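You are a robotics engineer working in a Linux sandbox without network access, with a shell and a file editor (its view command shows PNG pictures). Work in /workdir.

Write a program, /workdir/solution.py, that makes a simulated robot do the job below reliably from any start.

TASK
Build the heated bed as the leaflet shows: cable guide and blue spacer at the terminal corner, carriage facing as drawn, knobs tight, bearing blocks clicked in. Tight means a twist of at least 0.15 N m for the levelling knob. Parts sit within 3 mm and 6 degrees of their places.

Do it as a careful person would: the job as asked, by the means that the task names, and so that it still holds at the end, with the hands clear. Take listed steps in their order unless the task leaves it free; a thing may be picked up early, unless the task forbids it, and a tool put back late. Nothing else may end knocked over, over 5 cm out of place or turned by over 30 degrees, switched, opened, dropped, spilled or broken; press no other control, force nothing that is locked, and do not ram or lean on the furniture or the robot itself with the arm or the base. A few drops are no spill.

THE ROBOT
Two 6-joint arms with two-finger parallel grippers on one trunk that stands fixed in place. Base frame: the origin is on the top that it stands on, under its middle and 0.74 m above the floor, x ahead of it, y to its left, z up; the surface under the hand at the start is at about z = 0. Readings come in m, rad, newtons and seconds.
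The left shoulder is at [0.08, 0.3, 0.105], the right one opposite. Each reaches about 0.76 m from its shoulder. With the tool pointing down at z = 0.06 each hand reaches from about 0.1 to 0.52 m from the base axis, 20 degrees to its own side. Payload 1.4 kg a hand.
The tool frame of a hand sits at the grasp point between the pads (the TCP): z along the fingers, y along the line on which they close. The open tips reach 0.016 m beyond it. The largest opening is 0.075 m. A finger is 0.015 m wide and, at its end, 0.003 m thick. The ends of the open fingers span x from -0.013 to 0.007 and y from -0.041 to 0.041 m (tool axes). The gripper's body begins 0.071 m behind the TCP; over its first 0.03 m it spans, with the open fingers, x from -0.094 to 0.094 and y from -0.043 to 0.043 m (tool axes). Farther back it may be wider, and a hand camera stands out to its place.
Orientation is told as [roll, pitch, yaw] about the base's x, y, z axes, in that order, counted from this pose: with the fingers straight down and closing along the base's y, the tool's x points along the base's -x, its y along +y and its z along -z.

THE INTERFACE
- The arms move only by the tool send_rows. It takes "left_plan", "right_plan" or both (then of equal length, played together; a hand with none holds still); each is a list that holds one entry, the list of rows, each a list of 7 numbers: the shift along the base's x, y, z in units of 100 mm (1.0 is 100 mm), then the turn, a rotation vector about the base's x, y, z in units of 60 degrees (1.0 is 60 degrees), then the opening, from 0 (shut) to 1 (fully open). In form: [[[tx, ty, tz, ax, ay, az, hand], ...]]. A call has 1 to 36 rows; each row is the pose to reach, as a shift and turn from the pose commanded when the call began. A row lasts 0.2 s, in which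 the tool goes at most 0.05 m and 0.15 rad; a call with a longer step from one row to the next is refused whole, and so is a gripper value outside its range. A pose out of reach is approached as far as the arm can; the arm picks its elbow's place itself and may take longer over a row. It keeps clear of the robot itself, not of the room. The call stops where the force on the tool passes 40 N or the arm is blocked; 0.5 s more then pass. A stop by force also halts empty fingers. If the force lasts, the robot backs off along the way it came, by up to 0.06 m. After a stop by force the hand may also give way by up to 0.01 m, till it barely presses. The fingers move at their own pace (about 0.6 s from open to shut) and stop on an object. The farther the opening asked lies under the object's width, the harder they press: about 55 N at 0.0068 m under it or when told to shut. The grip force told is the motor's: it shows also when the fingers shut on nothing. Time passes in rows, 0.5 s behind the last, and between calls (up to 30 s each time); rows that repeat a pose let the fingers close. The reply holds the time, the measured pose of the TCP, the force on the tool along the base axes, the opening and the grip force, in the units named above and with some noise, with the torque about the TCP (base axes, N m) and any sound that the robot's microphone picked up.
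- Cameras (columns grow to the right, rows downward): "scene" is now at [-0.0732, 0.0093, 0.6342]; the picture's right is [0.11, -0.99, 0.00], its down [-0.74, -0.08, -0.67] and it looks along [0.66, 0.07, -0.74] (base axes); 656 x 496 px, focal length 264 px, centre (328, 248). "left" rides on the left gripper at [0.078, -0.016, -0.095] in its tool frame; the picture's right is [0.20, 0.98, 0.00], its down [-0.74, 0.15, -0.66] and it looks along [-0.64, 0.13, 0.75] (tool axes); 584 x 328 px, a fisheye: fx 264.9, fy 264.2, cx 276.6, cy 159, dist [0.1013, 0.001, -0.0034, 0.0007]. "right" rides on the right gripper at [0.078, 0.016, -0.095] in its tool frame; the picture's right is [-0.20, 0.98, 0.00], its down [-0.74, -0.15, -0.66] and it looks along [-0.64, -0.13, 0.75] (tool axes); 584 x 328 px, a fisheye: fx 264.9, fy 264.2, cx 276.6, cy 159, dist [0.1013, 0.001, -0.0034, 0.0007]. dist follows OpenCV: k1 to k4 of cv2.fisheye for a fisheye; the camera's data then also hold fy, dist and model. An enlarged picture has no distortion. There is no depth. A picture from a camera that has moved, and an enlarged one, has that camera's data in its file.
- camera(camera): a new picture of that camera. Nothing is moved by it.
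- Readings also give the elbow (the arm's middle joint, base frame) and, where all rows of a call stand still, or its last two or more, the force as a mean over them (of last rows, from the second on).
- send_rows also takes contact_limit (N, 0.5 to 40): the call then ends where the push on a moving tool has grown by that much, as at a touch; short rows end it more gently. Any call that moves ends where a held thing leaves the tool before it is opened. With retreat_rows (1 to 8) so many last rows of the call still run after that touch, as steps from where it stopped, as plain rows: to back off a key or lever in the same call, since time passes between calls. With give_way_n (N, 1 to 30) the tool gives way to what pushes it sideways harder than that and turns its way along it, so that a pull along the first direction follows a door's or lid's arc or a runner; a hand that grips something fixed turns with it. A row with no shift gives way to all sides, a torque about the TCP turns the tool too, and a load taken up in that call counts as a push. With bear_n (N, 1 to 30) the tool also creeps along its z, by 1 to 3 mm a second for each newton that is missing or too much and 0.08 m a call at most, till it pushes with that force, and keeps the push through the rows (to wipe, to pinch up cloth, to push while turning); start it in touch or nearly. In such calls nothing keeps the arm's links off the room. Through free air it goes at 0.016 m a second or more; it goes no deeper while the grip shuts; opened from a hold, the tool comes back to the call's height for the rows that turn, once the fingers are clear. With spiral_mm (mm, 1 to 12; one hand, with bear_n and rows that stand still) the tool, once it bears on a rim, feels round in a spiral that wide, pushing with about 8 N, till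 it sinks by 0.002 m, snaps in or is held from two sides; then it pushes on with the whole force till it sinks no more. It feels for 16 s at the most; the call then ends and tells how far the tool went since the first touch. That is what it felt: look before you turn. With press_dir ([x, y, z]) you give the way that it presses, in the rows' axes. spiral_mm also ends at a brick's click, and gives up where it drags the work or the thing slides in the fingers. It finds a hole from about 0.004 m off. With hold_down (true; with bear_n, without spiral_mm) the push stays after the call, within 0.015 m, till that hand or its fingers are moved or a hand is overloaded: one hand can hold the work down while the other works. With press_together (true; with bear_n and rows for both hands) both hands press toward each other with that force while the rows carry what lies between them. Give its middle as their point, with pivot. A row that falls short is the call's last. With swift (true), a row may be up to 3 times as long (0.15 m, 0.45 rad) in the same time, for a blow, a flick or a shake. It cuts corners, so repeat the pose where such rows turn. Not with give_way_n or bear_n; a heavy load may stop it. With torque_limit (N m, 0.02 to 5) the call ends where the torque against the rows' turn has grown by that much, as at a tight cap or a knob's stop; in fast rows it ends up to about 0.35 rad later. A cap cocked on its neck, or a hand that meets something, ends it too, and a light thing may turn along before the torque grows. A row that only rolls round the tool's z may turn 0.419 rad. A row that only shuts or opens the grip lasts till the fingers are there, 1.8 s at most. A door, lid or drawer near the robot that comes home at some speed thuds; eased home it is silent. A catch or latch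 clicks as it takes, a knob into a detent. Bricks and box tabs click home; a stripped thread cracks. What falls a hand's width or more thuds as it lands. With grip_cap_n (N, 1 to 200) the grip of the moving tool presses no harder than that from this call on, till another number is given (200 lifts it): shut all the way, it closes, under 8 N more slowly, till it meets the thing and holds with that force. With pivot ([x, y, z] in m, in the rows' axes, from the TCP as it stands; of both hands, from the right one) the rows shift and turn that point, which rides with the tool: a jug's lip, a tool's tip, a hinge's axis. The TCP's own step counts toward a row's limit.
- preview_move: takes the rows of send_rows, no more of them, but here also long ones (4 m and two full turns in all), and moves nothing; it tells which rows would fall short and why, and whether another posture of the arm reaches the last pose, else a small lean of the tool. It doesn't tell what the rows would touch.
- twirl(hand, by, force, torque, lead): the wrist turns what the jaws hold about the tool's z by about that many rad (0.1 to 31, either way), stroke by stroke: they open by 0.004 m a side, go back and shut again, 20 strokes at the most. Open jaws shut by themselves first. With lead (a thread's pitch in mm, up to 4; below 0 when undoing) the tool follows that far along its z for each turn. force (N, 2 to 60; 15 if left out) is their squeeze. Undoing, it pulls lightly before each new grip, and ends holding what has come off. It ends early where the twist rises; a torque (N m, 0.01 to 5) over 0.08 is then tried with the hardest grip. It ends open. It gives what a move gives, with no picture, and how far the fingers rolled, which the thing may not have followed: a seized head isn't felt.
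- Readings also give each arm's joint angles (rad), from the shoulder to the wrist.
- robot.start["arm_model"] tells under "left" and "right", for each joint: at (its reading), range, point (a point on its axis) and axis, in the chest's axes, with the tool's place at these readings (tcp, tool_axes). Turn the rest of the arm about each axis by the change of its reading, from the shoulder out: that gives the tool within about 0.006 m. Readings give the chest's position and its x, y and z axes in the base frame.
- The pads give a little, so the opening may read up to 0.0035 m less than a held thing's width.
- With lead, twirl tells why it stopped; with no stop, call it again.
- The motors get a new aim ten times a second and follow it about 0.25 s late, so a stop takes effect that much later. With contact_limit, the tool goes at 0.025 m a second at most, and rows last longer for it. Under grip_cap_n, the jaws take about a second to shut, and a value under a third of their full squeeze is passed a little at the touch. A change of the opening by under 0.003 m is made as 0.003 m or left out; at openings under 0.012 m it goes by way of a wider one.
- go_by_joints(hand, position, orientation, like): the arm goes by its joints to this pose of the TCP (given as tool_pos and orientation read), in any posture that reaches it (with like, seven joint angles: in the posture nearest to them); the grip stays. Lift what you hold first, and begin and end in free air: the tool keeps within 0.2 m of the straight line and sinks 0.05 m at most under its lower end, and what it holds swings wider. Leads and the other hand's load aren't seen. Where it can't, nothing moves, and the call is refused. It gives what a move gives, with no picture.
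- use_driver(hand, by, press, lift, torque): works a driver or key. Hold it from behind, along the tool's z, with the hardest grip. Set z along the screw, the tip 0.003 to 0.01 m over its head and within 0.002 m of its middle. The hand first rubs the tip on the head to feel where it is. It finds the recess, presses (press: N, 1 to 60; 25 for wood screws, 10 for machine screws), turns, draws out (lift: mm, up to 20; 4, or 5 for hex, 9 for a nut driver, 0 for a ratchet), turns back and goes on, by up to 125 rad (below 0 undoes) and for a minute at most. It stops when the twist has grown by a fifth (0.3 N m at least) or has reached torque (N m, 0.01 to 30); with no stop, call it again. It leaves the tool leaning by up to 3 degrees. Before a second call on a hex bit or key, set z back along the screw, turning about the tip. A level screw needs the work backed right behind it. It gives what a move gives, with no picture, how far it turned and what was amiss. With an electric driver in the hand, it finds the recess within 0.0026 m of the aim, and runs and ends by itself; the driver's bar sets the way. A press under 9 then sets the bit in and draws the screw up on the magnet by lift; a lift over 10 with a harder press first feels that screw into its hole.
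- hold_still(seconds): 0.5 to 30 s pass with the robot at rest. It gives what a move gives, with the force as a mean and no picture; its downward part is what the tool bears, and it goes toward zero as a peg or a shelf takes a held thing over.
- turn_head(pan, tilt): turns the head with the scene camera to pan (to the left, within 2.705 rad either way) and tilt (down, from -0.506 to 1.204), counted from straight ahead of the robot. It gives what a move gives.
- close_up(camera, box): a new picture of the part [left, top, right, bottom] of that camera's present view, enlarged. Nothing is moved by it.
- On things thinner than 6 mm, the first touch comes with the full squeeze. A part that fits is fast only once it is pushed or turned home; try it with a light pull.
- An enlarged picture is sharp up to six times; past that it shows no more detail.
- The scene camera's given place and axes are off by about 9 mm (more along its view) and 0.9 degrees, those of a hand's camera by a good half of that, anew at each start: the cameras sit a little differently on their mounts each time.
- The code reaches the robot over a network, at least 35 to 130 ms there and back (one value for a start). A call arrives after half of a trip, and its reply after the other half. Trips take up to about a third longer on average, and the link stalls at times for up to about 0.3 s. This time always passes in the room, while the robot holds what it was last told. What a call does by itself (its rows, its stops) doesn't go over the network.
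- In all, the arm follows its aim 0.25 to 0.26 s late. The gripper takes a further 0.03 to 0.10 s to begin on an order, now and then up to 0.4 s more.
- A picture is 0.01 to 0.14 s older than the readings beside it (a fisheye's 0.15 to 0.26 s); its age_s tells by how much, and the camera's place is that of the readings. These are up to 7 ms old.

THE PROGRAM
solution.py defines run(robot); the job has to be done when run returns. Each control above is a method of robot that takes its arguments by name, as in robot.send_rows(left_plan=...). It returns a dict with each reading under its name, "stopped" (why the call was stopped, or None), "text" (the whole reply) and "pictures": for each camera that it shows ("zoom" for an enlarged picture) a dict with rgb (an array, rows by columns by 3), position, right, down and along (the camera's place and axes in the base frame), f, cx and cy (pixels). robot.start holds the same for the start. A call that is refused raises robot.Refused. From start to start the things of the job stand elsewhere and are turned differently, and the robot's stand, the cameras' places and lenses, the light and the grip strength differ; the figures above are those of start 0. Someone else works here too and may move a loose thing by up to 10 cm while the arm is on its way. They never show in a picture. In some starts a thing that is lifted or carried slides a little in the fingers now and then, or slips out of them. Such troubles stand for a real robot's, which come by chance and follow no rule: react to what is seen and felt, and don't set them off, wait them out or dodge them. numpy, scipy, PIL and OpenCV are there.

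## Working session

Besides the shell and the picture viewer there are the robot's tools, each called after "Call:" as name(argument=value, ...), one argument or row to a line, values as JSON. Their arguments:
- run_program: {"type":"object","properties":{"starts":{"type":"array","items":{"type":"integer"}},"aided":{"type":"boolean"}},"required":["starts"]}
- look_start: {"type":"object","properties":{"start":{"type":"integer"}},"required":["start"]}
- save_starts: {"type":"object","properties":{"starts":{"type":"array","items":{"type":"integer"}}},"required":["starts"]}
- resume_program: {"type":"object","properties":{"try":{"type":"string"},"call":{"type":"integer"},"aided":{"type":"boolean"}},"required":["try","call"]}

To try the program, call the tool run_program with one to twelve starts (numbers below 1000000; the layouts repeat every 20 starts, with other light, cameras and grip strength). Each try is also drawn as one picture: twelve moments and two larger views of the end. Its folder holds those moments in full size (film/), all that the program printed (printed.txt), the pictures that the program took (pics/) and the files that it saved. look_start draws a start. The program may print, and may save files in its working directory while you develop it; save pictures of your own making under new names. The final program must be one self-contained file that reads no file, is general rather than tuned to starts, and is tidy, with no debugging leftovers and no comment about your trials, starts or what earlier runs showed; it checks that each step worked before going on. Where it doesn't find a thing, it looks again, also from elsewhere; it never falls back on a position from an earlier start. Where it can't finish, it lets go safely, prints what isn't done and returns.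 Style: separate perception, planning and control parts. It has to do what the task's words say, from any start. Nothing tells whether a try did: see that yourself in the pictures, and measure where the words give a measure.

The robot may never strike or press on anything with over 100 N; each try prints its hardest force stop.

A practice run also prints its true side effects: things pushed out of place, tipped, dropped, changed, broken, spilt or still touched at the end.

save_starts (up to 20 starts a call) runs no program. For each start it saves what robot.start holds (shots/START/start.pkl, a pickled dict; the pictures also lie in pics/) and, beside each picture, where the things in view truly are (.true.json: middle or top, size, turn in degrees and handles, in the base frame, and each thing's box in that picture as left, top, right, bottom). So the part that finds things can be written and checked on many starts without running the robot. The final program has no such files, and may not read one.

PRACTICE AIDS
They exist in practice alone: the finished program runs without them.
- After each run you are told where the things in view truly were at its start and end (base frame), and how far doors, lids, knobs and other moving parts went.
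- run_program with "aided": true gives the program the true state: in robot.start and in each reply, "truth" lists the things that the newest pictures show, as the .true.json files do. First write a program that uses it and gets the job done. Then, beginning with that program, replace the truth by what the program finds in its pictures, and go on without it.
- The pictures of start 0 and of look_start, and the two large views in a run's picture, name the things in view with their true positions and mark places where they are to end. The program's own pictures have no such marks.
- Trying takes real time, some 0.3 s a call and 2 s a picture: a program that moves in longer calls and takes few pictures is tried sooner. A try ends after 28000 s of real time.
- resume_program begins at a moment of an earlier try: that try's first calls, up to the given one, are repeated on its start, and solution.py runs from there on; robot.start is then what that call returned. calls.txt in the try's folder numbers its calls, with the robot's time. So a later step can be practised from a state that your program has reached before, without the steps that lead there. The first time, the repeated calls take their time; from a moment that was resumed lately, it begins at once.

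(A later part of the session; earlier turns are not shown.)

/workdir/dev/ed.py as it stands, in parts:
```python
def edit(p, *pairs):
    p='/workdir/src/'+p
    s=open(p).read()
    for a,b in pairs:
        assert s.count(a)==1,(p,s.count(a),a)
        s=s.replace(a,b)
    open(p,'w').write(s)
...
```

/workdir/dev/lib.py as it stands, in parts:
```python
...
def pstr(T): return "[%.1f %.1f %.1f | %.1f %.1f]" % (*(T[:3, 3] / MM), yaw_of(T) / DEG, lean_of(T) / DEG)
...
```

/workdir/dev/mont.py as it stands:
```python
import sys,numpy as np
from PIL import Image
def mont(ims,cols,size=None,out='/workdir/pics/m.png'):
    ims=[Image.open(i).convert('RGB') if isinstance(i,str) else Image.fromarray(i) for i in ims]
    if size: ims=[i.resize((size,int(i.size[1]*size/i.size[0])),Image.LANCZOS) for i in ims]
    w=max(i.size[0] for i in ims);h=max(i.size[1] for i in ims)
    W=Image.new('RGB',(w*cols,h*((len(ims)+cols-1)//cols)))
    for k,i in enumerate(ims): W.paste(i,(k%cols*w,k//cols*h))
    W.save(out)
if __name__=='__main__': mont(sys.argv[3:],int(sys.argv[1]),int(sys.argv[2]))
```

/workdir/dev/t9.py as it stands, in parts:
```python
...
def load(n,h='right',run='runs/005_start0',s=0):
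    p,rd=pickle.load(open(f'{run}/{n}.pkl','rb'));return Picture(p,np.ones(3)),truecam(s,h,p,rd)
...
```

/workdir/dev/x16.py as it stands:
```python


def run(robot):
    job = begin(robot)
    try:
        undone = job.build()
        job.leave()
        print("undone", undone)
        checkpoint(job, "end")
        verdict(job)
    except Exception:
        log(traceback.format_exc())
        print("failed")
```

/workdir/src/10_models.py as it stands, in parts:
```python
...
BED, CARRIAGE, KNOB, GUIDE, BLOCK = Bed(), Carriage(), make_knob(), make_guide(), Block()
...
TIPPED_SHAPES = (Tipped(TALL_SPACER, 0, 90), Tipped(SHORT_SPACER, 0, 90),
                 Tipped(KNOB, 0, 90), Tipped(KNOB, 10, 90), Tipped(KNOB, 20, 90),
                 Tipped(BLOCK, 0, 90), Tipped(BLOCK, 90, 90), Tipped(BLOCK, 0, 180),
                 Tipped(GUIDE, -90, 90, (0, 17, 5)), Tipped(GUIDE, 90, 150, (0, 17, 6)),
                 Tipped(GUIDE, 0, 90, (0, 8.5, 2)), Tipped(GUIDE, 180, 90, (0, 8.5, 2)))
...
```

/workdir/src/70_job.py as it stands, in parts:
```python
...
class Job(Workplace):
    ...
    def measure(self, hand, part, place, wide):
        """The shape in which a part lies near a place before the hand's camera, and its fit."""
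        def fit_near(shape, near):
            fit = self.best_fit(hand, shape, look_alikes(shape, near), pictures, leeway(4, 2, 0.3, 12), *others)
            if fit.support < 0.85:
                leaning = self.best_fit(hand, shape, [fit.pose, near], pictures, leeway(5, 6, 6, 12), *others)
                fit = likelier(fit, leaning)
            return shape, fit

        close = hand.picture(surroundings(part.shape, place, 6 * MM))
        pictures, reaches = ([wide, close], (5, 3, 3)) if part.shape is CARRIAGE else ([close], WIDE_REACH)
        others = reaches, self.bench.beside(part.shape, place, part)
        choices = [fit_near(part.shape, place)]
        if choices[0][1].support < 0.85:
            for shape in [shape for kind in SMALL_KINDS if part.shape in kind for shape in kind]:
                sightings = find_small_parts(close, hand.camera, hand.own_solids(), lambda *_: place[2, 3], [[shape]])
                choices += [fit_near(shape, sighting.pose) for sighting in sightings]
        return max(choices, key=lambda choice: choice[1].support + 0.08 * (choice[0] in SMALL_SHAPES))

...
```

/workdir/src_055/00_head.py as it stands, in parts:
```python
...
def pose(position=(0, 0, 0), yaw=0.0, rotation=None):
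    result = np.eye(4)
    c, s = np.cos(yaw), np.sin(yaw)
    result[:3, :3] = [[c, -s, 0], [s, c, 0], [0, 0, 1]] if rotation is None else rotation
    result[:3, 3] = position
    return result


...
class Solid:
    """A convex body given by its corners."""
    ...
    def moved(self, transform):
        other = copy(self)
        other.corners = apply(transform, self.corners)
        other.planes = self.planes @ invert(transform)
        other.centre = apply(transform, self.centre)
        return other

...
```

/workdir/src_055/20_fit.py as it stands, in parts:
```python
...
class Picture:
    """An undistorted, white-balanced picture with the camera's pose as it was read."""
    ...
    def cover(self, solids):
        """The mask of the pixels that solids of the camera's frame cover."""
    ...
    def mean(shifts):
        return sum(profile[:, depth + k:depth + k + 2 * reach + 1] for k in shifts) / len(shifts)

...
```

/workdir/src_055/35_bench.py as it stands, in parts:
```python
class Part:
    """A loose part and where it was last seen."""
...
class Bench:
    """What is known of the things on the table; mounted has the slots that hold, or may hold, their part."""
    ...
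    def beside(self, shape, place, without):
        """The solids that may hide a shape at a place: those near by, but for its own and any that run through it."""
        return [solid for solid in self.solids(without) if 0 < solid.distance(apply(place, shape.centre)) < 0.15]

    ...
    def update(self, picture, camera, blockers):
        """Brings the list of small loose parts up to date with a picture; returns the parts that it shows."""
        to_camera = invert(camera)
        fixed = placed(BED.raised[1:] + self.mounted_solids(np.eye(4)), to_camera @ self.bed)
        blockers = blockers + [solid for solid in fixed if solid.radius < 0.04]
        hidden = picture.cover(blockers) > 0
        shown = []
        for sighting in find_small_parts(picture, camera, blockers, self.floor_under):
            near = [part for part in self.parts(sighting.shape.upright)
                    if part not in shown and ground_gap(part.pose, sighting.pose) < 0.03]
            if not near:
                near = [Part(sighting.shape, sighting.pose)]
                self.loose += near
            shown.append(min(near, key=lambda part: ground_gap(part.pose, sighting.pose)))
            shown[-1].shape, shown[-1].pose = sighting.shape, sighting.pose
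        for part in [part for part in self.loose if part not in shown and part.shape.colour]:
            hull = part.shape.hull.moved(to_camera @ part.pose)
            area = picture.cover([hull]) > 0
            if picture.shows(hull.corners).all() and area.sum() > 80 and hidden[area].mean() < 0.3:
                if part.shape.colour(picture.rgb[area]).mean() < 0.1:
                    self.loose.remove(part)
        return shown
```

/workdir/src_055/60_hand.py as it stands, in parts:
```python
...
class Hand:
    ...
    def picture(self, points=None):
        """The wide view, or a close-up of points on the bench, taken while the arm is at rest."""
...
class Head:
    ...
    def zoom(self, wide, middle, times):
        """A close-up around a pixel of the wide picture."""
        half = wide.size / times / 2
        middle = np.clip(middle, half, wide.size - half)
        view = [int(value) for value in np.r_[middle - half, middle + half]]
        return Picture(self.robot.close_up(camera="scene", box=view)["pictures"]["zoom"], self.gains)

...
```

```bash
cd /workdir; grep -n -m40 -E "leg|parts|TROUBLE|fit block|fit t" runs/056_start201/log.txt | cut -c1-260 | tail -3; grep -n "t7" runs/056_start201/log.txt | head -12 | cut -c1-330
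```

```text
956:  parts d324 [('kn', '[521.1 -295.4 0.0 | 15.0 0.0]'), ('be', '[437.4 -268.9 0.0 | 105.0 0.0]'), ('be', '[531.9 -206.1 -0.0 | 150.0 0.0]')]
1123:leg bearing block 2 right 90 15.00 [502.0 -209.6 -0.0 | 75.0 0.0]  [314.2 86.0 25.0 | -90.9 0.0] 0.77 -0.49
1126:  parts d382 [('be', '[525.4 -86.3 -0.0 | 90.0 0.0]'), ('be', '[437.2 -269.0 -0.0 | 105.0 0.0]'), ('be', '[532.5 -206.2 -0.0 | 150.0 0.0]')]
63:   .60 t70.8 l n1 lag[ 0.3  0.8  0.  -0.5 -0.4  0.4] at[161.  -60.3  22.4] y-139.1 F[-0.9  1.9  1.7] w17.6/16 Tz0.01 {'grip_cap_n': 20}  
64:   .61 t71.5 l n1 lag[ 0.4 -0.9 -1.   0.7 -0.2  0.4] at[160.9 -59.   38. ] y-139.0 F[ 0.1 -5.  -0.6] w17.6/16 Tz0.00   
66:   .62 t76.1 l n19 lag[-0.2  0.7 -0.3  0.6  0.2  0.5] at[448.8 132.7  84.7] y-0.6 F[-7.4  2.5 -2. ] w17.6/16 Tz-0.07   
67:   .63 t77.0 l n2 lag[ 0.3 -0.9  0.3 -0.5 -0.4  0.2] at[446.3 131.5  67.2] y-0.4 F[ 4.2 -1.4  1.5] w17.6/16 Tz-0.04   
72:   .67 t78.3 l n2 lag[ 0.2 -1.1  0.7 -1.   0.4 -0.7] at[446.8 129.9  63. ] y-1.3 F[ 4.7 -1.2  0.7] w17.6/16 Tz0.03   
77:   .71 t79.5 l n1 lag[ 0.2 -1.2  0.7 -0.9 -0.5 -0.6] at[446.8 129.8  61.4] y-1.5 F[ 5.6 -1.9  1. ] w17.6/16 Tz0.03   
804:   .668 t700.5 r n8 lag[ 0.2  0.8  0.2 -0.1  0.1  0.3] at[ 332.9 -368.2   74.9] y-30.2 F[-2.4 -0.6  1.4] w53.6/0 Tz0.08   
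805:   .669 t701.5 r n2 lag[ 0.3  0.7  0.1 -0.2 -0.3 -0.1] at[ 331.7 -366.4   59.2] y-29.8 F[-0.1 -0.2  1. ] w53.6/0 Tz-0.02   
810:   .672 t703.2 r n2 lag[ 0.3  0.5  0.4 -0.3 -0.6 -0.2] at[ 330.6 -364.9   31.6] y-24.7 F[ 0.3 -1.3  2.6] w53.6/0 Tz-0.07   
811:   .673 t704.0 r n1 lag[ 0.3  0.7  0.1 -0.1 -0.6  0.1] at[ 329.4 -363.9   23.1] y-25.0 F[ 0.  -1.2  2.5] w53.6/0 Tz0.01   
812:   .674 t704.7 r n1 lag[ 0.3  0.5  0.5 -0.4 -0.7 -0.4] at[ 330.2 -364.    16.8] y-25.0 F[-0.5 -0.5  2.1] w53.6/0 Tz-0.04   
814:   .676 t706.4 r n1 lag[ 0.4  0.5  0.4 -0.3 -0.6 -0.1] at[ 330.2 -364.1   16.7] y-24.7 F[-0.9 -0.7  1.5] w38.4/22 Tz-0.01 {'grip_cap_n': 25}  
```

```bash
cd /workdir; cat src/50_plan.py
```

```text
class Cluster:
    """Solids packed for quick distance checks."""

    def __init__(self, solids):
        self.planes = np.vstack([solid.planes for solid in solids]).astype(np.float32)
        self.starts = np.cumsum([0] + [len(solid.planes) for solid in solids[:-1]])
        self.corners = np.vstack([solid.corners for solid in solids])
        ends = np.vstack([solid.corners[solid.seams] for solid in solids])
        self.points = np.vstack([self.corners] + [ends[:, 0] + share * (ends[:, 1] - ends[:, 0])
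                                                  for share in (0.2, 0.4, 0.6, 0.8)])

    def distance(self, points):
        heights = self.planes[:, :3] @ points.T.astype(np.float32) + self.planes[:, 3:]
        return np.maximum.reduceat(heights, self.starts).min()

    def clearance(self, place, room):
        """A lower bound of the gap between these solids, at a pose, and those of the room."""
        return min(room.distance(apply(place, self.points)), self.distance(apply(invert(place), room.corners)))


@lru_cache(maxsize=None)
def hand_body(arm, opening):
    return Cluster(fingers(opening) + arm.wrist)


def loaded_body(arm, opening, shape, in_tool):
    return Cluster(fingers(opening) + arm.wrist + placed(shape.rough, in_tool))


def slanted(length, width, yaws):
    """The width of a rectangle between fingers that close on it at each of the yaws."""
    return {yaw: length * abs(np.cos(yaw * DEG)) + width * abs(np.sin(yaw * DEG)) for yaw in yaws}


def spans(shape, yaws):
    """The openings (mm) in which a shape fits between fingers centred on its origin, at each of the yaws."""
    return {yaw: 2 * abs(apply(pose(yaw=-yaw * DEG), shape.corners)[:, 1]).max() / MM for yaw in yaws}


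# How a shape is taken: where the fingertips come, the yaws of the tool with the width across (mm), the squeeze (N).
# The spare yaws only serve to move a part to a better spot; they grip higher up, and reach past its corners.
# A part that yields is held too lightly, or too far from its hole, for the arm to feel that it has missed its stud.
Grip = namedtuple("Grip", "point widths spare squeeze yields", defaults=[False])
GRIPS = {
    GUIDE: Grip((0, 19.5, 5), {90: 18, -90: 18}, slanted(13, 18, range(-180, 180, 20)), 20, True),
    SHORT_SPACER: Grip((0, 0, 4), {0: 16}, {180: 16}, 4, True),
    TALL_SPACER: Grip((0, 0, 5.5), {0: 16}, {180: 16}, 4, True),
    CARRIAGE: Grip((0, 0, 11), {90: 16, -90: 16}, {}, 50),
    KNOB: Grip((0, 0, 3.5), {0: 40}, {180: 40}, 25),
    BLOCK: Grip((0, 0, 11), {0: 32, 90: 22}, slanted(32, 22, np.r_[-84:0:7, 7:90:7]), 40),
}
GRIPS.update({shape: Grip((0, 0, shape.waist / MM - 6), spans(shape, (0, 180)),
                          spans(shape, [yaw for yaw in range(-165, 180, 15) if yaw]), 15) for shape in TIPPED_SHAPES})
TILTS = np.array([-35, -24, -12, 0, 8, 15, 22, 28, 35, 42, 50]) * DEG
# The tilts between which the gripper's slides and the camera keep clear of the table.
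LOW_TILTS = (-35 * DEG, 45 * DEG)
TAKING_GAP, LEAVING_GAP = 14 * MM, 6 * MM
LOOK_HEIGHT, ENTRY_GAP = 40 * MM, 12 * MM
SWEEP_STEP, SWEEP_OPENING, MOST_ROLL = 7.5 * DEG, 54 * MM, 108 * DEG

Hold = namedtuple("Hold", "arm yaw tilt")
Stance = namedtuple("Stance", "merit hold place tool")
Leg = namedtuple("Leg", "part take leave slot")
Sweep = namedtuple("Sweep", "merit hold tools")


def is_spare(shape, hold):
    return hold.yaw in GRIPS[shape].spare


def grasp_offset(shape, hold):
    """The tool's pose in the frame of the part that it holds."""
    lean, spare = np.sin(hold.tilt), is_spare(shape, hold)
    tip = GRIPS[shape].point + apply(pose(yaw=hold.yaw * DEG), [8 * lean * spare, 0, 5.5 * abs(lean) + 2.5 * spare])
    return tool_pose(tip * MM, hold.yaw * DEG, hold.tilt) @ pose([-0.5 * MM, 0, -FINGER_TIP])


def grip_width(shape, hold):
    return {**GRIPS[shape].widths, **GRIPS[shape].spare}[hold.yaw] * MM


def twins(shape, place):
    """The poses in which a shape looks the same as in this one."""
    return np.array([place @ pose(yaw=yaw) for yaw in np.arange(0, 2 * np.pi - 0.01, shape.period or 15 * DEG)])


class Planner:
    """Chooses hands, grasps and ways.

    permits(arm, joints) asks the robot whether it can take these postures;
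    failed lists the stances in which something went wrong.
    """

    def __init__(self, bench, arms, permits):
        self.bench, self.arms, self.permits = bench, arms, permits
        self.failed = []

    def obstacles(self, *without):
        turrets = [solid for arm in self.arms for solid in placed(TURRET, arm.base @ pose(arm.foot))]
        return self.bench.solids(*without) + placed(MAST, self.arms[0].base) + turrets

    def room(self, *without, near=None):
        solids = self.obstacles(*without)
        if near is not None:
            solids.sort(key=lambda solid: solid.distance(near))
            solids = solids[:1] + [solid for solid in solids[1:] if solid.distance(near) < 0.17]
        return Cluster(solids)

    def distrust(self, arm, tools):
        """How often something went wrong in poses like each of these."""
        return sum((np.linalg.norm(tools[:, :3, 3] - stance.tool[:3, 3], axis=1) < 0.02)
                   & (np.linalg.norm(tools[:, :3, :3] - stance.tool[:3, :3], axis=(1, 2)) < 0.3)
                   for stance in self.failed if stance.hold.arm is arm) + np.zeros(len(tools))

    def ease(self, shape, hold, places, rise):
        """The merit of having the part at each place in this hold, -inf where the arm can't lift it by rise."""
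        tools = places @ grasp_offset(shape, hold)
        joints, room = hold.arm.solve(tools)
        room = np.minimum(room, hold.arm.solve(raised(tools, rise), joints)[1])
        merit = np.minimum(room, 0.3) / 0.3 - 0.2 * abs(joints[:, 5]) - 1.5 * abs(hold.tilt - 10 * DEG)
        merit -= 1.5 * is_spare(shape, hold) + self.distrust(hold.arm, tools)
        return np.where(room > JOINT_MARGIN, merit, -np.inf)

    def stances(self, shape, hold, places, gap, rise, room):
        """The best few ways to have the part at one of the places in this hold, the best first."""
        if ground_gap(places[0], pose(hold.arm.foot)) > 0.72:
            return []
        merits = self.ease(shape, hold, places, rise)
        body, found = hand_body(hold.arm, grip_width(shape, hold) + gap), []
        behind_tips = body.corners[body.corners[:, 2] < 0]
        for index in np.argsort(-merits)[:np.isfinite(merits).sum()]:
            if len(found) >= 3 and found[2].merit >= merits[index]:
                break
            tool = places[index] @ grasp_offset(shape, hold)
            clearance = min(body.clearance(tool, room), body.clearance(raised(tool, rise), room),
                            apply(tool, behind_tips)[:, 2].min())
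            if clearance > 1.5 * MM:
                found.append(Stance(merits[index] - 2 * ramp(clearance, 8 * MM, 0), hold, places[index], tool))
                found.sort(key=lambda stance: -stance.merit)
        return found

    def holds(self, shape, spare=False):
        yaws = GRIPS[shape].spare if spare else GRIPS[shape].widths
        return [Hold(arm, yaw, tilt) for arm in self.arms for yaw in yaws for tilt in TILTS]

    def takes(self, part, holds, places):
        """The ways to take a part in the holds, as one of the twins of its pose."""
        room = self.room(part, near=part.pose[:3, 3])
        return [stance for hold in holds
                for stance in self.stances(part.shape, hold, places, TAKING_GAP, LOOK_HEIGHT / 2, room)]

    def mountings(self, slot, *moved):
        """The ways to have a part in its slot once some loose parts are moved, with the tool near upright if it can."""
        seat = self.bench.bed @ slot.seat
        room = self.room(slot, *moved, near=seat[:3, 3])
        stances = [stance for hold in self.holds(slot.shape) for stance in
                   self.stances(slot.shape, hold, twins(slot.shape, seat), LEAVING_GAP, slot.entry + ENTRY_GAP, room)]
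        return [stance for stance in stances if abs(stance.hold.tilt) < 30 * DEG] or stances

    def rightings(self, part):
        """The ways to have a tipped part on a free spot, turned back so far that it settles on its next face."""
        stances, spots = [], self.free_spots(part)
        for hold in self.holds(part.shape):
            turn = hold.tilt - LOW_TILTS[0] if hold.yaw else LOW_TILTS[1] - hold.tilt
            if turn < 60 * DEG:
                continue
            back = turned([0, -turn, 0])
            back = raised(back, -apply(back, part.shape.corners)[:, 2].min())
            found = []
            for spot in spots[np.linalg.norm(spots - hold.arm.foot, axis=1) < 0.5][:40:4]:
                places = np.array([pose(spot, yaw * DEG) @ back for yaw in range(0, 360, 30)])
                found += self.stances(part.shape, hold, places, TAKING_GAP, LOOK_HEIGHT, self.room(part, near=spot))[:1]
            stances += [stance._replace(merit=stance.merit + 4 * (turn - 80 * DEG)) for stance in found]
        return stances

    def way_to_body(self, point):
        """The level way from a point to the nearest of the turrets and the mast."""
        ways = (np.array([arm.foot for arm in self.arms] + [np.zeros(3)]) - point) * [1, 1, 0]
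        return ways[np.argmin(np.linalg.norm(ways, axis=1))]

    def near_body(self, point, postures):
        return np.linalg.norm(self.way_to_body(point)) < 0.24 or abs(postures[:, 0]).max() > 70 * DEG

    def allowed(self, stance, verdicts):
        """Whether the robot's own guard lets the arm take a stance; it is only asked near the robot's body."""
        key = id(stance)
        if key not in verdicts:
            arm, tool = stance.hold.arm, stance.tool
            astray = pose(unit(self.way_to_body(tool[:3, 3])) * 4 * MM - 8 * MM * UP) @ tool
            postures = arm.solve([raised(tool, LOOK_HEIGHT / 2), tool, astray])[0]
            verdicts[key] = not self.near_body(tool[:3, 3], postures) or self.permits(arm, postures)
        return verdicts[key]

    def first_allowed(self, choices):
        """Of (merit, stances, ...) tuples, the best one whose stances are all allowed."""
        verdicts = {}
        for choice in sorted(choices, key=lambda choice: -choice[0]):
            if len(verdicts) < 60 and all(self.allowed(stance, verdicts) for stance in choice[1]):
                return choice
        return None

    def leg(self, parts, slot):
        """The next move of one of the parts, if any: to the slot if one of them is upright, else onto its feet."""
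        in_way = [part for part in parts if ground_gap(part.pose, self.bench.bed @ slot.seat) < 2 * part.shape.radius]
        parts = in_way[:1] or parts
        upright = [part for part in parts if part.shape is slot.shape]
        leg = upright and self.leg_to(upright, self.mountings(slot, *in_way[:1]), slot)
        for part in parts:
            if not leg and part not in upright:
                leg = self.leg_to([part], self.rightings(part), None)
        return leg or None

    def leg_to(self, parts, leaves, slot):
        """A move of one of the parts to one of the stances, or else to a spot from which a hand can go on better."""
        def ways_to_take(spare):
            return [(part, take) for part in parts
                    for take in self.takes(part, self.holds(part.shape, spare), twins(part.shape, part.pose))]

        def direct(choices):
            best = self.first_allowed(choices)
            return best and Leg(best[2], *best[1], slot)

        best, takes = self.best_stance(leaves).merit, ways_to_take(False)
        choices = [(take.merit + 1.5 * leave.merit - ground_gap(take.place, leave.place), (take, leave), part)
                   for part, take in takes for leave in leaves if take.hold == leave.hold]
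        return (direct([choice for choice in choices if choice[0] > -4.5 and choice[1][1].merit > best - 1.1])
                or self.relay(takes + ways_to_take(True), [leave for leave in leaves if best - 1 < leave.merit <= best])
                or direct(choices))

    def amended(self, leg):
        """The leg for where its part has turned out to lie, or None if its hold does not serve there."""
        places = twins(leg.part.shape, leg.part.pose)
        nearest = np.argmin(np.linalg.norm(places - leg.take.place, axis=(1, 2)))
        for take in self.takes(leg.part, [leg.take.hold], places[[nearest]]):
            if take.merit > leg.take.merit - 1 and self.allowed(take, {}):
                return leg._replace(take=take)
        return None

    def best_stance(self, stances):
        best = self.first_allowed([(stance.merit, [stance]) for stance in stances])
        if not best:
            raise Trouble("no hand reaches the part's place")
        return best[1][0]

    def free_spots(self, part):
        """Places on the table with room for the part: the nearest first, but those by the mast last."""
        solids = self.obstacles(part)
        spots = np.array([(x, y, 2 * MM) for x in np.arange(0.11, 0.5, 0.025) for y in np.arange(-0.45, 0.53, 0.025)])
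        gaps = np.min([solid.distance(spots + height * UP) for solid in solids for height in (0, 0.02)], axis=0)
        spots = spots[gaps > part.shape.radius + (8 * MM if part.shape is CARRIAGE else 22 * MM)] * [1, 1, 0]
        by_mast = np.linalg.norm(spots, axis=1) < 0.19
        return spots[np.argsort(np.linalg.norm(spots - part.pose[:3, 3], axis=1) + by_mast)]

    def relay(self, takes, leaves):
        """A move to a free spot, at which one of the holds that serve the slot can take the part again."""
        choices = []
        leaves = sorted(leaves, key=lambda leave: -leave.merit)
        onwards = {leave.hold[:2]: leave for leave in reversed(leaves)}
        for arm in self.arms:
            first = self.first_allowed([(take.merit - ground_gap(take.place, leaves[0].place), [take], part)
                                        for part, take in takes if take.hold.arm is arm])
            if first:
                choices += [choice for onward in onwards.values()
                            for choice in self.relay_spots(first[2], first[1][0], onward)]
        best = self.first_allowed(choices)
        return best and Leg(best[2], best[3], best[1][0], None)

    def relay_spots(self, part, take, onward):
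        shape, spots = part.shape, self.free_spots(part)
        for hold in (take.hold, onward.hold):
            spots = spots[np.linalg.norm(spots - hold.arm.foot, axis=1) < 0.52]
        choices = []
        for spot in spots[:60:2]:
            places = np.array([pose(spot - apply(pose(yaw=yaw), shape.centre) * [1, 1, 0], yaw)
                               for yaw in np.arange(0, 360, 30) * DEG])
            merits, again = (self.ease(shape, stance.hold, places, LOOK_HEIGHT) for stance in (take, onward))
            turns = round(shape.period / (30 * DEG)) or 1
            merits += np.tile(again.reshape(-1, turns).max(0), 12 // turns)
            if np.isfinite(merits.max()):
                place, room = places[merits.argmax()], self.room(part, near=spot)
                pair = (self.stances(shape, take.hold, place[None], TAKING_GAP, LOOK_HEIGHT, room)[:1]
                        + self.stances(shape, onward.hold, twins(shape, place), TAKING_GAP, LOOK_HEIGHT, room)[:1])
                if len(pair) == 2:
                    way = ground_gap(part.pose, place) + ground_gap(place, onward.place)
                    choices.append((sum(stance.merit for stance in (take, onward, *pair)) - 2 * way, pair, part, take))
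            if len(choices) >= 8:
                break
        return choices

    def spot_for(self, part, take):
        """A stance in which a hand can set the part that it has taken on the table."""
        best = self.first_allowed(self.relay_spots(part, take, take))
        if not best:
            raise Trouble(f"no room to put the {part.shape.name} down")
        return best[1][0]

    def sweeps(self, place, hold, room):
        """The longest clockwise turn that a hand can give a knob, and its middle part."""
        tools = np.array([pose(yaw=-yaw) for yaw in np.arange(0, 2 * np.pi - 0.01, SWEEP_STEP)])
        tools = raised(tools @ grasp_offset(KNOB, hold), MM)
        joints, slack = hold.arm.solve(pose(place) @ tools)
        body, runs = hand_body(hold.arm, SWEEP_OPENING), [[]]
        free = (slack > JOINT_MARGIN) & (abs(joints[:, 5]) < MOST_ROLL)
        for index in np.roll(np.arange(len(tools)), -np.argmin(free)):
            if free[index] and body.clearance(pose(place) @ tools[index], room) > 2.5 * MM:
                runs[-1].append(index)
            else:
                runs.append([])
        run = max(runs, key=len)
        return [Sweep(len(part) * SWEEP_STEP - 2 * np.ptp(joints[part, 1:3], axis=0).sum()
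                      - self.distrust(hold.arm, pose(place) @ tools[part[:1]])[0], hold, tools[part])
                for part in (run, run[len(run) // 5:-(len(run) // 5)]) if len(part) > 6]

    def sweep(self, slot, place):
        """How to turn the knob of a slot: tool poses about it, far apart in yaw but close in the heavy joints."""
        room = self.room(slot, near=place)
        choices = [sweep for hold in self.holds(KNOB) if -15 * DEG < hold.tilt < 45 * DEG
                   for sweep in self.sweeps(place, hold, room)]
        for sweep in sorted(choices, key=lambda sweep: -sweep.merit):
            postures = sweep.hold.arm.solve(pose(place) @ sweep.tools)[0]
            if not self.near_body(place, postures) or self.permits(sweep.hold.arm, postures[::2]):
                return sweep
        raise Trouble(f"no hand has room to turn the {slot.name}")

    @staticmethod
    def lofted(arm, joints, body, height, radius=np.inf):
        """A posture near this one in which the hand is at least that high and at most that far out."""
        tool = arm.true_tool(joints)
        out = (tool[:3, 3] - arm.foot) * [1, 1, 0]
        changes = sorted(product((0, 0.12, 0.25, 0.4), (0, 0.03, 0.07, 0.12, -0.04)),
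                         key=lambda change: change[0] / 4 + abs(change[1]))
        tools = [advanced(tool, np.r_[-unit(out) * max(back, np.linalg.norm(out) - radius),
                                      lean * np.cross(unit(out), UP)]) for lean, back in changes]
        tools = [raised(tool, max(0, height - apply(tool, body.corners)[:, 2].min())) for tool in tools]
        postures, room = arm.solve(tools, joints)
        return postures[np.argmax(room > 0.03)] if room.max() > 0.03 else joints

    def ways(self, arm, start, goal, body):
        """Ways between two postures: first the low and direct ones, then ones by way of a random posture."""
        lofted = partial(self.lofted, arm, body=body)
        for radius, height in product((np.inf, 0.42, 0.28), (0.034, 0.046, 0.06, 0.08, 0.11)):
            ends = [lofted(joints, height=height, radius=radius) for joints in (start, goal)]
            yield [lofted(start, height=height), *ends, lofted(goal, height=height), goal]
        random = np.random.default_rng(0)
        for _ in range(60):
            ends = [lofted(joints, height=random.uniform(0.045, 0.11)) for joints in (start, goal)]
            via = ends[0] + (ends[1] - ends[0]) * random.uniform(-0.2, 1.2, 6)
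            via = np.clip(via + random.normal(0, [0.1, 0.2, 0.2, 0.1, 0, 0.4]), *(arm.limits + [0.1, -0.1]).T)
            yield [ends[0], lofted(via, height=0.06, radius=0.48), ends[1], goal]

    def route(self, arm, start, goal, body, without=None):
        """Waypoints of a way through free air, as low and as direct as the things around allow."""
        room = self.room(without)

        def clearance(joints):
            tool = arm.true_tool(joints)
            return min(body.clearance(tool, room), apply(tool, body.corners)[:, 2].min())

        wanted = min(14 * MM, clearance(start) - MM, clearance(goal) - MM)
        best = (-np.inf, None)
        for tried, path in enumerate(self.ways(arm, start, goal, body)):
            path = [b for a, b in zip([start] + path, path) if abs(b - a).max() > 1e-3] or [goal]
            gap = np.inf
            for a, b in zip([start] + path, path):
                for joints in np.linspace(a, b, 2 + int((abs(b - a) * [8, 6, 5, 3, 3, 2]).sum() * 2))[1:]:
                    gap = min(gap, clearance(joints)) if gap > best[0] else gap
            best = max(best, (gap, path), key=lambda entry: entry[0])
            if best[0] >= (wanted if tried < 14 else min(wanted, 8 * MM)):
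                break
        if best[0] < min(wanted, 2 * MM):
            raise Trouble("no clear way for the hand")
        return best[1]
```

```bash
cd /workdir; sed -n 1123,1160p runs/056_start201/log.txt | cut -c1-250; cat dev/t23.py | head -60
```

```text
leg bearing block 2 right 90 15.00 [502.0 -209.6 -0.0 | 75.0 0.0]  [314.2 86.0 25.0 | -90.9 0.0] 0.77 -0.49
   .913 t1010.5 r n7 lag[-0.2 -1.3  0.9 -0.8  0.3  1.3] at[ 500.  -210.2   83.7] y-15.0 F[10.   1.8  1.4] w36.0/0 Tz0.02   
   .914 t1011.6 r n2 lag[ 0.3 -1.1  0.4 -0.6 -0.4  1. ] at[ 498.1 -208.8   66.9] y-15.1 F[8.9 1.7 2.1] w36.0/0 Tz0.03   
  parts d382 [('be', '[525.4 -86.3 -0.0 | 90.0 0.0]'), ('be', '[437.2 -269.0 -0.0 | 105.0 0.0]'), ('be', '[532.5 -206.2 -0.0 | 150.0 0.0]')]
  fit bearing block ['d383'] [502.0 -209.6 -0.0 | 75.0 0.0] -> [502.0 -209.6 0.0 | 75.0 0.0] 0.00 0 [4. 4. 2.]
  fit bearing block ['d384'] [502.0 -209.6 -0.0 | 105.0 0.0] -> [505.7 -203.9 -0.1 | 86.7 0.0] 0.03 10 [0.26 2.26 0.81]
  fit bearing block ['d385'] [502.0 -209.6 -0.0 | 135.0 0.0] -> [502.0 -209.6 0.0 | 135.0 0.0] 0.00 0 [4. 4. 2.]
  fit bearing block ['d386'] [502.0 -209.6 -0.0 | 165.0 0.0] -> [502.0 -209.6 0.0 | 165.0 0.0] 0.00 0 [4. 4. 2.]
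  fit bearing block ['d387'] [502.0 -209.6 -0.0 | -165.0 0.0] -> [502.0 -209.6 0.0 | -165.0 0.0] 0.00 0 [4. 4. 2.]
  fit bearing block ['d388'] [502.0 -209.6 -0.0 | -135.0 0.0] -> [502.0 -209.6 0.0 | -135.0 0.0] 0.00 0 [4. 4. 2.]
  fit bearing block ['d389'] [505.7 -203.9 -0.1 | 86.7 0.0] -> [508.5 -201.9 2.3 | 67.2 3.1] 0.11 33 [0.15 3.76 3.93]
  fit bearing block ['d390'] [502.0 -209.6 -0.0 | 75.0 0.0] -> [502.0 -209.6 0.0 | 75.0 0.0] 0.00 0 [5. 5. 6.]
  fit bearing block ['d391'] [532.8 -206.8 -0.0 | 150.0 0.0] -> [532.8 -206.8 0.0 | 150.0 0.0] 0.00 0 [4. 4. 2.]
  fit bearing block ['d392'] [532.8 -206.8 -0.0 | 180.0 0.0] -> [532.8 -206.8 0.0 | 180.0 0.0] 0.00 0 [4. 4. 2.]
  fit bearing block ['d393'] [532.8 -206.8 -0.0 | -150.0 0.0] -> [532.8 -206.8 0.0 | -150.0 0.0] 0.00 0 [4. 4. 2.]
  fit bearing block ['d394'] [532.8 -206.8 -0.0 | -120.0 0.0] -> [532.8 -206.8 0.0 | -120.0 0.0] 0.00 0 [4. 4. 2.]
  fit bearing block ['d395'] [532.8 -206.8 -0.0 | -90.0 0.0] -> [532.8 -206.8 0.0 | -90.0 0.0] 0.00 0 [4. 4. 2.]
  fit bearing block ['d396'] [532.8 -206.8 -0.0 | -60.0 0.0] -> [532.8 -206.8 0.0 | -60.0 0.0] 0.00 0 [4. 4. 2.]
  fit bearing block ['d397'] [532.8 -206.8 0.0 | 150.0 0.0] -> [532.8 -206.8 0.0 | 150.0 0.0] 0.00 0 [5. 5. 6.]
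  fit bearing block ['d398'] [532.8 -206.8 -0.0 | 150.0 0.0] -> [532.8 -206.8 0.0 | 150.0 0.0] 0.00 0 [5. 5. 6.]
  fit t5 bearing block ['d399'] [532.5 -206.5 0.0 | 150.0 0.0] -> [532.5 -206.5 0.0 | 150.0 0.0] 0.00 0 [4. 4. 2.]
  fit t5 bearing block ['d400'] [532.5 -206.5 0.0 | -30.0 0.0] -> [532.5 -206.5 0.0 | -30.0 0.0] 0.00 0 [4. 4. 2.]
  fit t5 bearing block ['d401'] [532.5 -206.5 0.0 | 150.0 0.0] -> [532.5 -206.5 0.0 | 150.0 0.0] 0.00 0 [5. 5. 6.]
  fit t5 bearing block ['d402'] [532.5 -206.5 0.0 | 150.0 0.0] -> [532.5 -206.5 0.0 | 150.0 0.0] 0.00 0 [5. 5. 6.]
  fit t6 bearing block ['d403'] [529.1 -204.3 0.0 | 105.0 0.0] -> [529.1 -204.3 0.0 | 105.0 0.0] 0.00 0 [4. 4. 2.]
  fit t6 bearing block ['d404'] [529.1 -204.3 0.0 | -75.0 0.0] -> [529.1 -204.3 0.0 | -75.0 0.0] 0.00 0 [4. 4. 2.]
  fit t6 bearing block ['d405'] [529.1 -204.3 0.0 | 105.0 0.0] -> [532.1 -202.5 11.4 | 118.4 33.8] 0.48 41 [0.07 0.06 0.39]
  fit t6 bearing block ['d406'] [529.1 -204.3 0.0 | 105.0 0.0] -> [532.1 -202.5 11.4 | 118.4 33.8] 0.48 41 [0.07 0.06 0.39]
  fit t7 bearing block ['d407'] [530.0 -205.6 -0.0 | 150.0 0.0] -> [530.0 -205.6 0.0 | 150.0 0.0] 0.00 0 [4. 4. 2.]
  fit t7 bearing block ['d408'] [530.0 -205.6 -0.0 | -30.0 0.0] -> [530.0 -205.6 0.0 | -30.0 0.0] 0.00 0 [4. 4. 2.]
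  fit t7 bearing block ['d409'] [530.0 -205.6 0.0 | 150.0 0.0] -> [534.8 -206.1 3.3 | 162.5 10.6] 0.69 54 [0.46 0.11 0.32]
  fit t7 bearing block ['d410'] [530.0 -205.6 -0.0 | 150.0 0.0] -> [534.8 -206.1 3.3 | 162.5 10.6] 0.69 54 [0.46 0.11 0.32]
leg bearing block 2 right 180 35.00 [534.8 -206.1 3.3 | 162.5 10.6] relay [335.0 -250.0 8.6 | 90.0 70.0] -0.61 -0.58
   .918 t1017.8 r n4 lag[ 0.2 -1.4  1.1 -0.5  0.3  1.2] at[ 524.7 -201.4   82.5] y-17.2 F[6.7 1.2 1. ] w46.4/0 Tz0.05   
   .919 t1018.8 r n2 lag[-0.3  0.5  0.9 -0.2 -0.3  0.7] at[ 523.8 -201.3   67. ] y-16.8 F[0.2 1.1 2.3] w46.4/0 Tz-0.05   
  parts d411 [('be', '[530.8 -90.1 -0.0 | 120.0 0.0]'), ('be', '[527.9 -206.4 -0.0 | 150.0 0.0]')]
  fit t7 bearing block ['d412'] [534.8 -206.1 3.3 | 162.5 10.6] -> [534.3 -208.0 -2.1 | 154.2 10.4] 0.36 88 [0.12 0.05 0.1 ]
  fit t7 bearing block ['d413'] [534.8 -206.1 3.3 | -17.5 10.6] -> [534.2 -208.0 -2.1 | -25.8 10.4] 0.36 87 [0.12 0.05 0.09]
"""t23.py RUNS: replays Job.measure on the recorded examinations"""
from lib import *
from PIL import Image
from types import SimpleNamespace as NS
log=lambda *a:None
import lib; lib.log=log
def exams(run):
    d=glob.glob('/workdir/runs/%s*'%run)[0];index=[(j,json.load(open(j))) for j in sorted(glob.glob(d+'/pics/*zoom.json'))]
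    keys=np.array([[m['f'],m['cx'],m['cy'],*m['position']] for j,m in index]);f=open(d+'/fits.pkl','rb');last=None
    while True:
        try: r=pickle.load(f)
        except EOFError: return
        if r['shape']=='heated bed' or abs(r['leeway'][0]-.004)>1e-9: continue
        ks=[np.argmin(abs(keys-p).sum(1)) for p in r['pics']]
        if ks[-1]==last: continue
        last=ks[-1]
        r['P']=[Picture(dict(index[k][1],rgb=np.array(Image.open(index[k][0][:-4]+'png').convert('RGB'))),r['gains']) for k in ks]
        yield r
class J(Job):
    def __init__(s): pass
    def fit(s,hand,shape,guess,pictures,leeway,reaches,blockers=()):
        leeway = leeway * [1, 1, 1, 1, 1, 1 if shape.period else 0.001]
        f=fit_pose(pictures,invert(hand.camera)@guess,shape.outline,s.bl,leeway,reaches);s.n+=1
        return f._replace(pose=hand.camera@f.pose)
n=0;sup=[]
for run in sys.argv[1:]:
    for r in exams(run):
        j=J();j.n=0;j.bl=[Solid(c) for c in r['blockers']];j.bench=NS(beside=lambda *a:[])
        hand=NS(camera=r['camera'],picture=lambda *a:r['P'][-1],own_solids=lambda:j.bl[:10])
        place=r['camera']@r['guess'];sh=SHAPES[r['shape']]
        shape,fit=j.measure(hand,Part(sh,place),place,r['P'][0])
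        floor=0 if sh is CARRIAGE else place[2,3]
        rest=at_rest(fit.pose,floor);n+=1;sup.append(fit.support)
        if shape is not sh or rest is fit.pose or fit.support<.7: print(run,r['tag'],sh.name,'->',shape.name,pstr(place),pstr(fit.pose),'%.2f'%fit.support,'FREE' if rest is fit.pose else '',j.n)
print(n,np.percentile(sup,[0,5,25,50]))
```

```bash
cd /workdir; cp -r src src_057; cat > /tmp/e1.py <<'EOF'
from ed import *
edit('35_bench.py',
("""        for part in [part for part in self.loose if part not in shown and part.shape.colour]:
""","""        unexplained = picture.cover([part.shape.hull.moved(to_camera @ part.pose) for part in shown]) == 0
        for part in [part for part in self.loose if part not in shown and part.shape.colour]:
"""),
("""                if part.shape.colour(picture.rgb[area]).mean() < 0.1:
""","""                if (part.shape.colour(picture.rgb[area]) * unexplained[area]).mean() < 0.1:
"""))
edit('70_job.py',
("""        def fit_near(shape, near):
            fit =""","""        def fit_near(shape, near):
            others = reaches, self.bench.beside(shape, near, part)
            fit ="""),
("""        others = reaches, self.bench.beside(part.shape, place, part)
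        choices = [fit_near(part.shape, place)]
        if choices[0][1].support < 0.85:
""","""        choices = [fit_near(part.shape, place)]
        if choices[0][1].support < 0.85 or part.shape in TIPPED_SHAPES:
"""))
EOF
cd dev; PYTHONPATH=$PYTHONPATH:. python3 /tmp/e1.py; cd ..; grep -n "TIPPED_SHAPES\|SMALL_KINDS\|SMALL_SHAPES" src/10_models.py; grep -n "class Shape" -A28 src/10_models.py; ls runs/056_start201/ | grep ck_ | head -40
```

```text
222:SMALL_SHAPES = (KNOB, BLOCK, GUIDE, TALL_SPACER, SHORT_SPACER)
223:TIPPED_SHAPES = (Tipped(TALL_SPACER, 0, 90), Tipped(SHORT_SPACER, 0, 90),
228:SMALL_KINDS = [[shape] + [lying for lying in TIPPED_SHAPES if lying.upright is shape] for shape in SMALL_SHAPES]
62:class Shape:
63-    """A kind of part: its exact and rough solids, its colour and the turn after which it looks the same."""
64-
65-    def __init__(self, name, solids, rough, colour=None, period=2 * np.pi, hole=None, fillers=()):
66-        self.name, self.colour, self.period, self.hole = name, colour, period, hole
67-        self.solids, self.rough, self.fillers = solids, rough, list(fillers)
68-        self.corners = np.vstack([solid.corners for solid in self.solids])
69-        self.hull = Solid(self.corners)
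70-        self.centre = (self.corners.min(0) + self.corners.max(0)) / 2
71-        self.height = self.corners[:, 2].max()
72-        self.radius = np.linalg.norm(self.corners - self.centre, axis=1).max()
73-        self.upright, self.rest = self, np.eye(4)
74-
75-    def step(self, eye, f):
76-        """The spacing of edge samples that comes to some four pixels."""
77-        return 4 * np.linalg.norm(eye - self.centre) / f
78-
79-    def outline(self, eye, f, reach):
80-        """The edges seen from the eye, in groups of samples, colour test and weight."""
81-        def leaves(inner, outer):
82-            return self.colour(inner) * (1 - self.colour(outer))
83-
84-        step = self.step(eye, f)
85-        rim = silhouette(self.solids, eye, step, self.fillers)
86-        # Seen at a grazing angle, a top face may shine too pale for its colour to be told.
87-        grazing = eye[2] - self.height < 0.4 * np.linalg.norm(eye[:2])
88-        groups = [(rim[rim[:, 2] < self.height - MM] if grazing else rim, leaves, 1.0)]
89-        if self.hole and reach < self.hole[0] * 4 / step and eye[2] > self.hole[1]:
90-            radius, height, test = self.hole
ck_bearing_block_1.pkl
ck_bearing_block_2.pkl
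ck_bearing_block_3.pkl
ck_blue_spacer.pkl
ck_cable_guide.pkl
ck_carriage.pkl
ck_end.pkl
ck_held_bearing_block_1.pkl
ck_held_bearing_block_2.pkl
ck_held_bearing_block_3.pkl
ck_held_blue_spacer.pkl
ck_held_cable_guide.pkl
ck_held_carriage.pkl
ck_held_knob_1.pkl
ck_held_knob_2.pkl
ck_held_knob_3.pkl
ck_held_knob_4.pkl
ck_held_orange_spacer_1.pkl
ck_held_orange_spacer_2.pkl
ck_held_orange_spacer_3.pkl
ck_knob_1.pkl
ck_knob_2.pkl
ck_knob_3.pkl
ck_knob_4.pkl
ck_orange_spacer_1.pkl
ck_orange_spacer_2.pkl
ck_orange_spacer_3.pkl
ck_prepared.pkl
ck_start.pkl
ck_trouble_178.pkl
ck_trouble_956.pkl
```

```bash
cd /workdir; grep -n "^leg bearing" runs/056_start201/log.txt | cut -c1-120; python3 dev/build.py dev/x16.py runs/056_start201/ck_bearing_block_1.pkl; cat dev/sum.sh; cat dev/build.py
```

```text
1123:leg bearing block 2 right 90 15.00 [502.0 -209.6 -0.0 | 75.0 0.0]  [314.2 86.0 25.0 | -90.9 0.0] 0.77 -0.49
1155:leg bearing block 2 right 180 35.00 [534.8 -206.1 3.3 | 162.5 10.6] relay [335.0 -250.0 8.6 | 90.0 70.0] -0.61 -0.5
1194:leg bearing block 2 right 0 22.00 [527.9 -206.4 -0.0 | 150.0 0.0]  [314.2 86.0 25.0 | 89.1 0.0] 0.48 -0.18
1204:leg bearing block 2 right 0 15.00 [335.2 -274.2 0.0 | -90.0 0.0]  [314.2 86.0 25.0 | 89.1 0.0] 0.56 -0.29
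1235:leg bearing block 2 right 0 -35.00 [338.4 -264.3 0.0 | -88.8 0.0] relay [335.0 -275.0 12.7 | 0.0 80.0] -0.56 -0.19
1260:leg bearing block 2 right 0 15.00 [321.4 -274.6 0.0 | -0.1 0.0]  [314.2 86.0 25.0 | 89.1 0.0] 0.86 -0.29
1316:leg bearing block 1 right 90 28.00 [510.6 -93.4 -0.0 | 90.0 0.0]  [363.6 85.7 25.0 | -90.7 0.0] 0.45 -0.66
1389:leg bearing block 3 right 90 15.00 [428.5 -269.0 -0.0 | 105.0 0.0]  [338.3 16.2 25.0 | -91.0 0.0] 0.80 -0.05
1399:leg bearing block 3 right 90 22.00 [437.0 -269.1 -0.0 | 110.2 0.0]  [338.3 16.2 25.0 | -91.0 0.0] -0.70 -0.23
resume at call 1087 of runs/056_start201
2547 lines
#!/bin/bash
# sum.sh run : short summary of each try
for d in runs/$1*; do echo "$d: $(grep -c STALL $d/log.txt) stalls; $(grep -c relay $d/log.txt) relaylegs; $(grep CHECKPOINT $d/log.txt | tail -1)"; grep "TROUBLE" $d/log.txt | uniq -c | cut -c1-150; done
"""build.py [extra.py ...] [ck.pkl]: dev build (with debug, optionally with an embedded checkpoint); build.py final: stripped"""
import sys,glob,re,os,pickle,zlib,base64
import numpy as np
os.chdir('/workdir')
files=sorted(glob.glob('src/*.py'))
if sys.argv[1:]==['final']:
    s=''.join(open(f).read() for f in files)
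    s=''.join(l for l in s.splitlines(True) if '#dbg' not in l).replace('#fin ','')
else:
    s=''.join(open(f).read() for f in files+['dev/dbg.py']+[a for a in sys.argv[1:] if a.endswith('.py')])
    ck=[a for a in sys.argv[1:] if a.endswith('.pkl')]
    if ck:
        d=pickle.load(open(ck[0],'rb')); st=pickle.load(open(os.path.dirname(ck[0])+'/ck_start.pkl','rb'))
        st.pop('truth',None)
        for k,p in st['pictures'].items():
            r=np.zeros_like(p['rgb']); 
            if k!='scene': r[:120,150:420]=p['rgb'][:120,150:420]
            p['rgb']=r
        blob=base64.b64encode(zlib.compress(pickle.dumps((st,d)))).decode()
        s+='\nimport base64, zlib\nCK = pickle.loads(zlib.decompress(base64.b64decode("%s")))\n'%blob
        print('resume at call',d['calls'],'of',os.path.dirname(ck[0]))
    else: s+='\nCK = None\n'
compile(s,'solution.py','exec');open('solution.py','w').write(s);print(len(s.splitlines()),'lines')
```

```bash
cd /workdir; grep -n "CHECKPOINT" runs/056_start201/log.txt | tail -12 | cut -c1-120
```

```text
971:CHECKPOINT held knob 2 calls 795 time 855.20 real 1389
1122:CHECKPOINT knob 2 calls 912 time 1003.90 real 1677
1175:CHECKPOINT held bearing block 2 calls 935 time 1029.20 real 1716
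1199:CHECKPOINT trouble 956 calls 956 time 1053.80 real 1746
1249:CHECKPOINT held bearing block 2 calls 981 time 1082.60 real 1780
1278:CHECKPOINT held bearing block 2 calls 1004 time 1106.80 real 1809
1315:CHECKPOINT bearing block 2 calls 1035 time 1129.20 real 1861
1335:CHECKPOINT held bearing block 1 calls 1050 time 1145.10 real 1888
1388:CHECKPOINT bearing block 1 calls 1087 time 1172.00 real 1960
1420:CHECKPOINT held bearing block 3 calls 1107 time 1191.20 real 1989
1469:CHECKPOINT bearing block 3 calls 1143 time 1216.50 real 2046
1490:CHECKPOINT end calls 1160 time 1240.20 real 2073
```

```bash
cd /workdir/dev; cat lib.py | head -30; cat > t26.py <<'EOF'
"""replays Bench.update + measure on the ghost case"""
from lib import *
from PIL import Image
from types import SimpleNamespace as NS
import lib; lib.log=lambda *a:None
d='/workdir/runs/056_start201';index=[(j,json.load(open(j))) for j in sorted(glob.glob(d+'/pics/*zoom.json'))]
keys=np.array([[m['f'],m['cx'],m['cy'],*m['position']] for j,m in index]);f=open(d+'/fits.pkl','rb')
while True:
    r=pickle.load(f)
    if str(r['tag']).endswith('383') or r['tag']==383: break
k=np.argmin(abs(keys-r['pics'][-1]).sum(1))
P=[Picture(dict(index[j][1],rgb=np.array(Image.open(index[j][0][:-4]+'png').convert('RGB'))),r['gains']) for j in (k-1,k)]
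print(index[k-1][0],P[0].f,P[1].f)
b=Bench();b.bed=pose([.34,.05,0],0)
ghost=Part(BLOCK,r['camera']@r['guess']);b.loose=[ghost]
bl=[Solid(c) for c in r['blockers']][:10]
shown=b.update(P[0],r['camera'],bl)
print([pstr(p.pose) for p in shown],ghost in b.loose)
EOF
python3 t26.py
```

```text
import sys,glob,pickle,json,time
sys.path.insert(0,'/workdir/dev')
from mont import mont
for _f in sorted(glob.glob('/workdir/src/*.py')): exec(compile(open(_f).read(),_f,'exec'))
np.set_printoptions(precision=2,suppress=True,linewidth=170)
def startof(s): return pickle.load(open(f'/workdir/shots/{s}/start.pkl','rb'))
def truthof(s): return json.load(open(f'/workdir/shots/{s}/pics/000_scene.true.json'))['things']
def readtool(rd,h): return pose(rd[h+'_tool_pos'],rotation=Rotation.from_euler('xyz',rd[h+'_orientation']).as_matrix()@FINGERS_DOWN)
def armof(st,h): return Arm(st['arm_model'][h],np.array(st['chest position']),invert(readtool(st,h))@camera_pose(st['pictures'][h]))
def overlay(pic,T,outline,blockers=(),reach=3,im=None):
    im=pic.rgb.clip(0,255).astype('u1').copy() if im is None else im
    m=match_edges(pic,T,outline,list(blockers),reach)
    for r in m:
        u=pic.pixels(apply(T,r[:3]));e=abs((u-r[3:5])@r[5:7])
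        cv2.circle(im,tuple(u.round().astype(int)),1,(0,255,0) if r[7]>0 and e<1.2 else (255,0,255),-1)
    return im

for _k, _s in enumerate(TIPPED_SHAPES): _s.name = "t%d %s" % (_k, _s.upright.name)
SHAPES={s.name:s for s in (BED,CARRIAGE)+SMALL_SHAPES+TIPPED_SHAPES}
def pstr(T): return "[%.1f %.1f %.1f | %.1f %.1f]" % (*(T[:3, 3] / MM), yaw_of(T) / DEG, lean_of(T) / DEG)
def fits_of(run,shape=None,tags=None):
    """recorded fits of a run, ready to be replayed"""
    from PIL import Image
    d=glob.glob('/workdir/runs/%s*'%run)[0];index=[(j,json.load(open(j))) for j in sorted(glob.glob(d+'/pics/*zoom.json'))]
    keys=np.array([[m['f'],m['cx'],m['cy'],*m['position']] for j,m in index]);f=open(d+'/fits.pkl','rb')
    while True:
        try: r=pickle.load(f)
        except EOFError: return
        if shape and r['shape']!=shape or tags and r['tag'] not in tags: continue
        ks=[np.argmin(abs(keys-p).sum(1)) for p in r['pics']]
/workdir/runs/056_start201/pics/973_zoom.json 280.4 1313.7
['[525.3 -86.3 -0.0 | 90.0 0.0]', '[437.1 -269.1 -0.0 | 105.0 0.0]', '[532.5 -206.3 -0.0 | 150.0 0.0]'] False
```

```bash
cd /workdir; python3 dev/build.py final && python3 dev/lint.py | tail -8; python3 dev/build.py dev/x16.py; cp -r src src_058
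```

```text
2348 lines
unused yaw in posture
unused tilt in posture
unused obstacles in posture
unused turns in see_seat
unused place in see_knob
used once: []
unknown attrs: {'SPREADS'}
long lines: []
2546 lines
```

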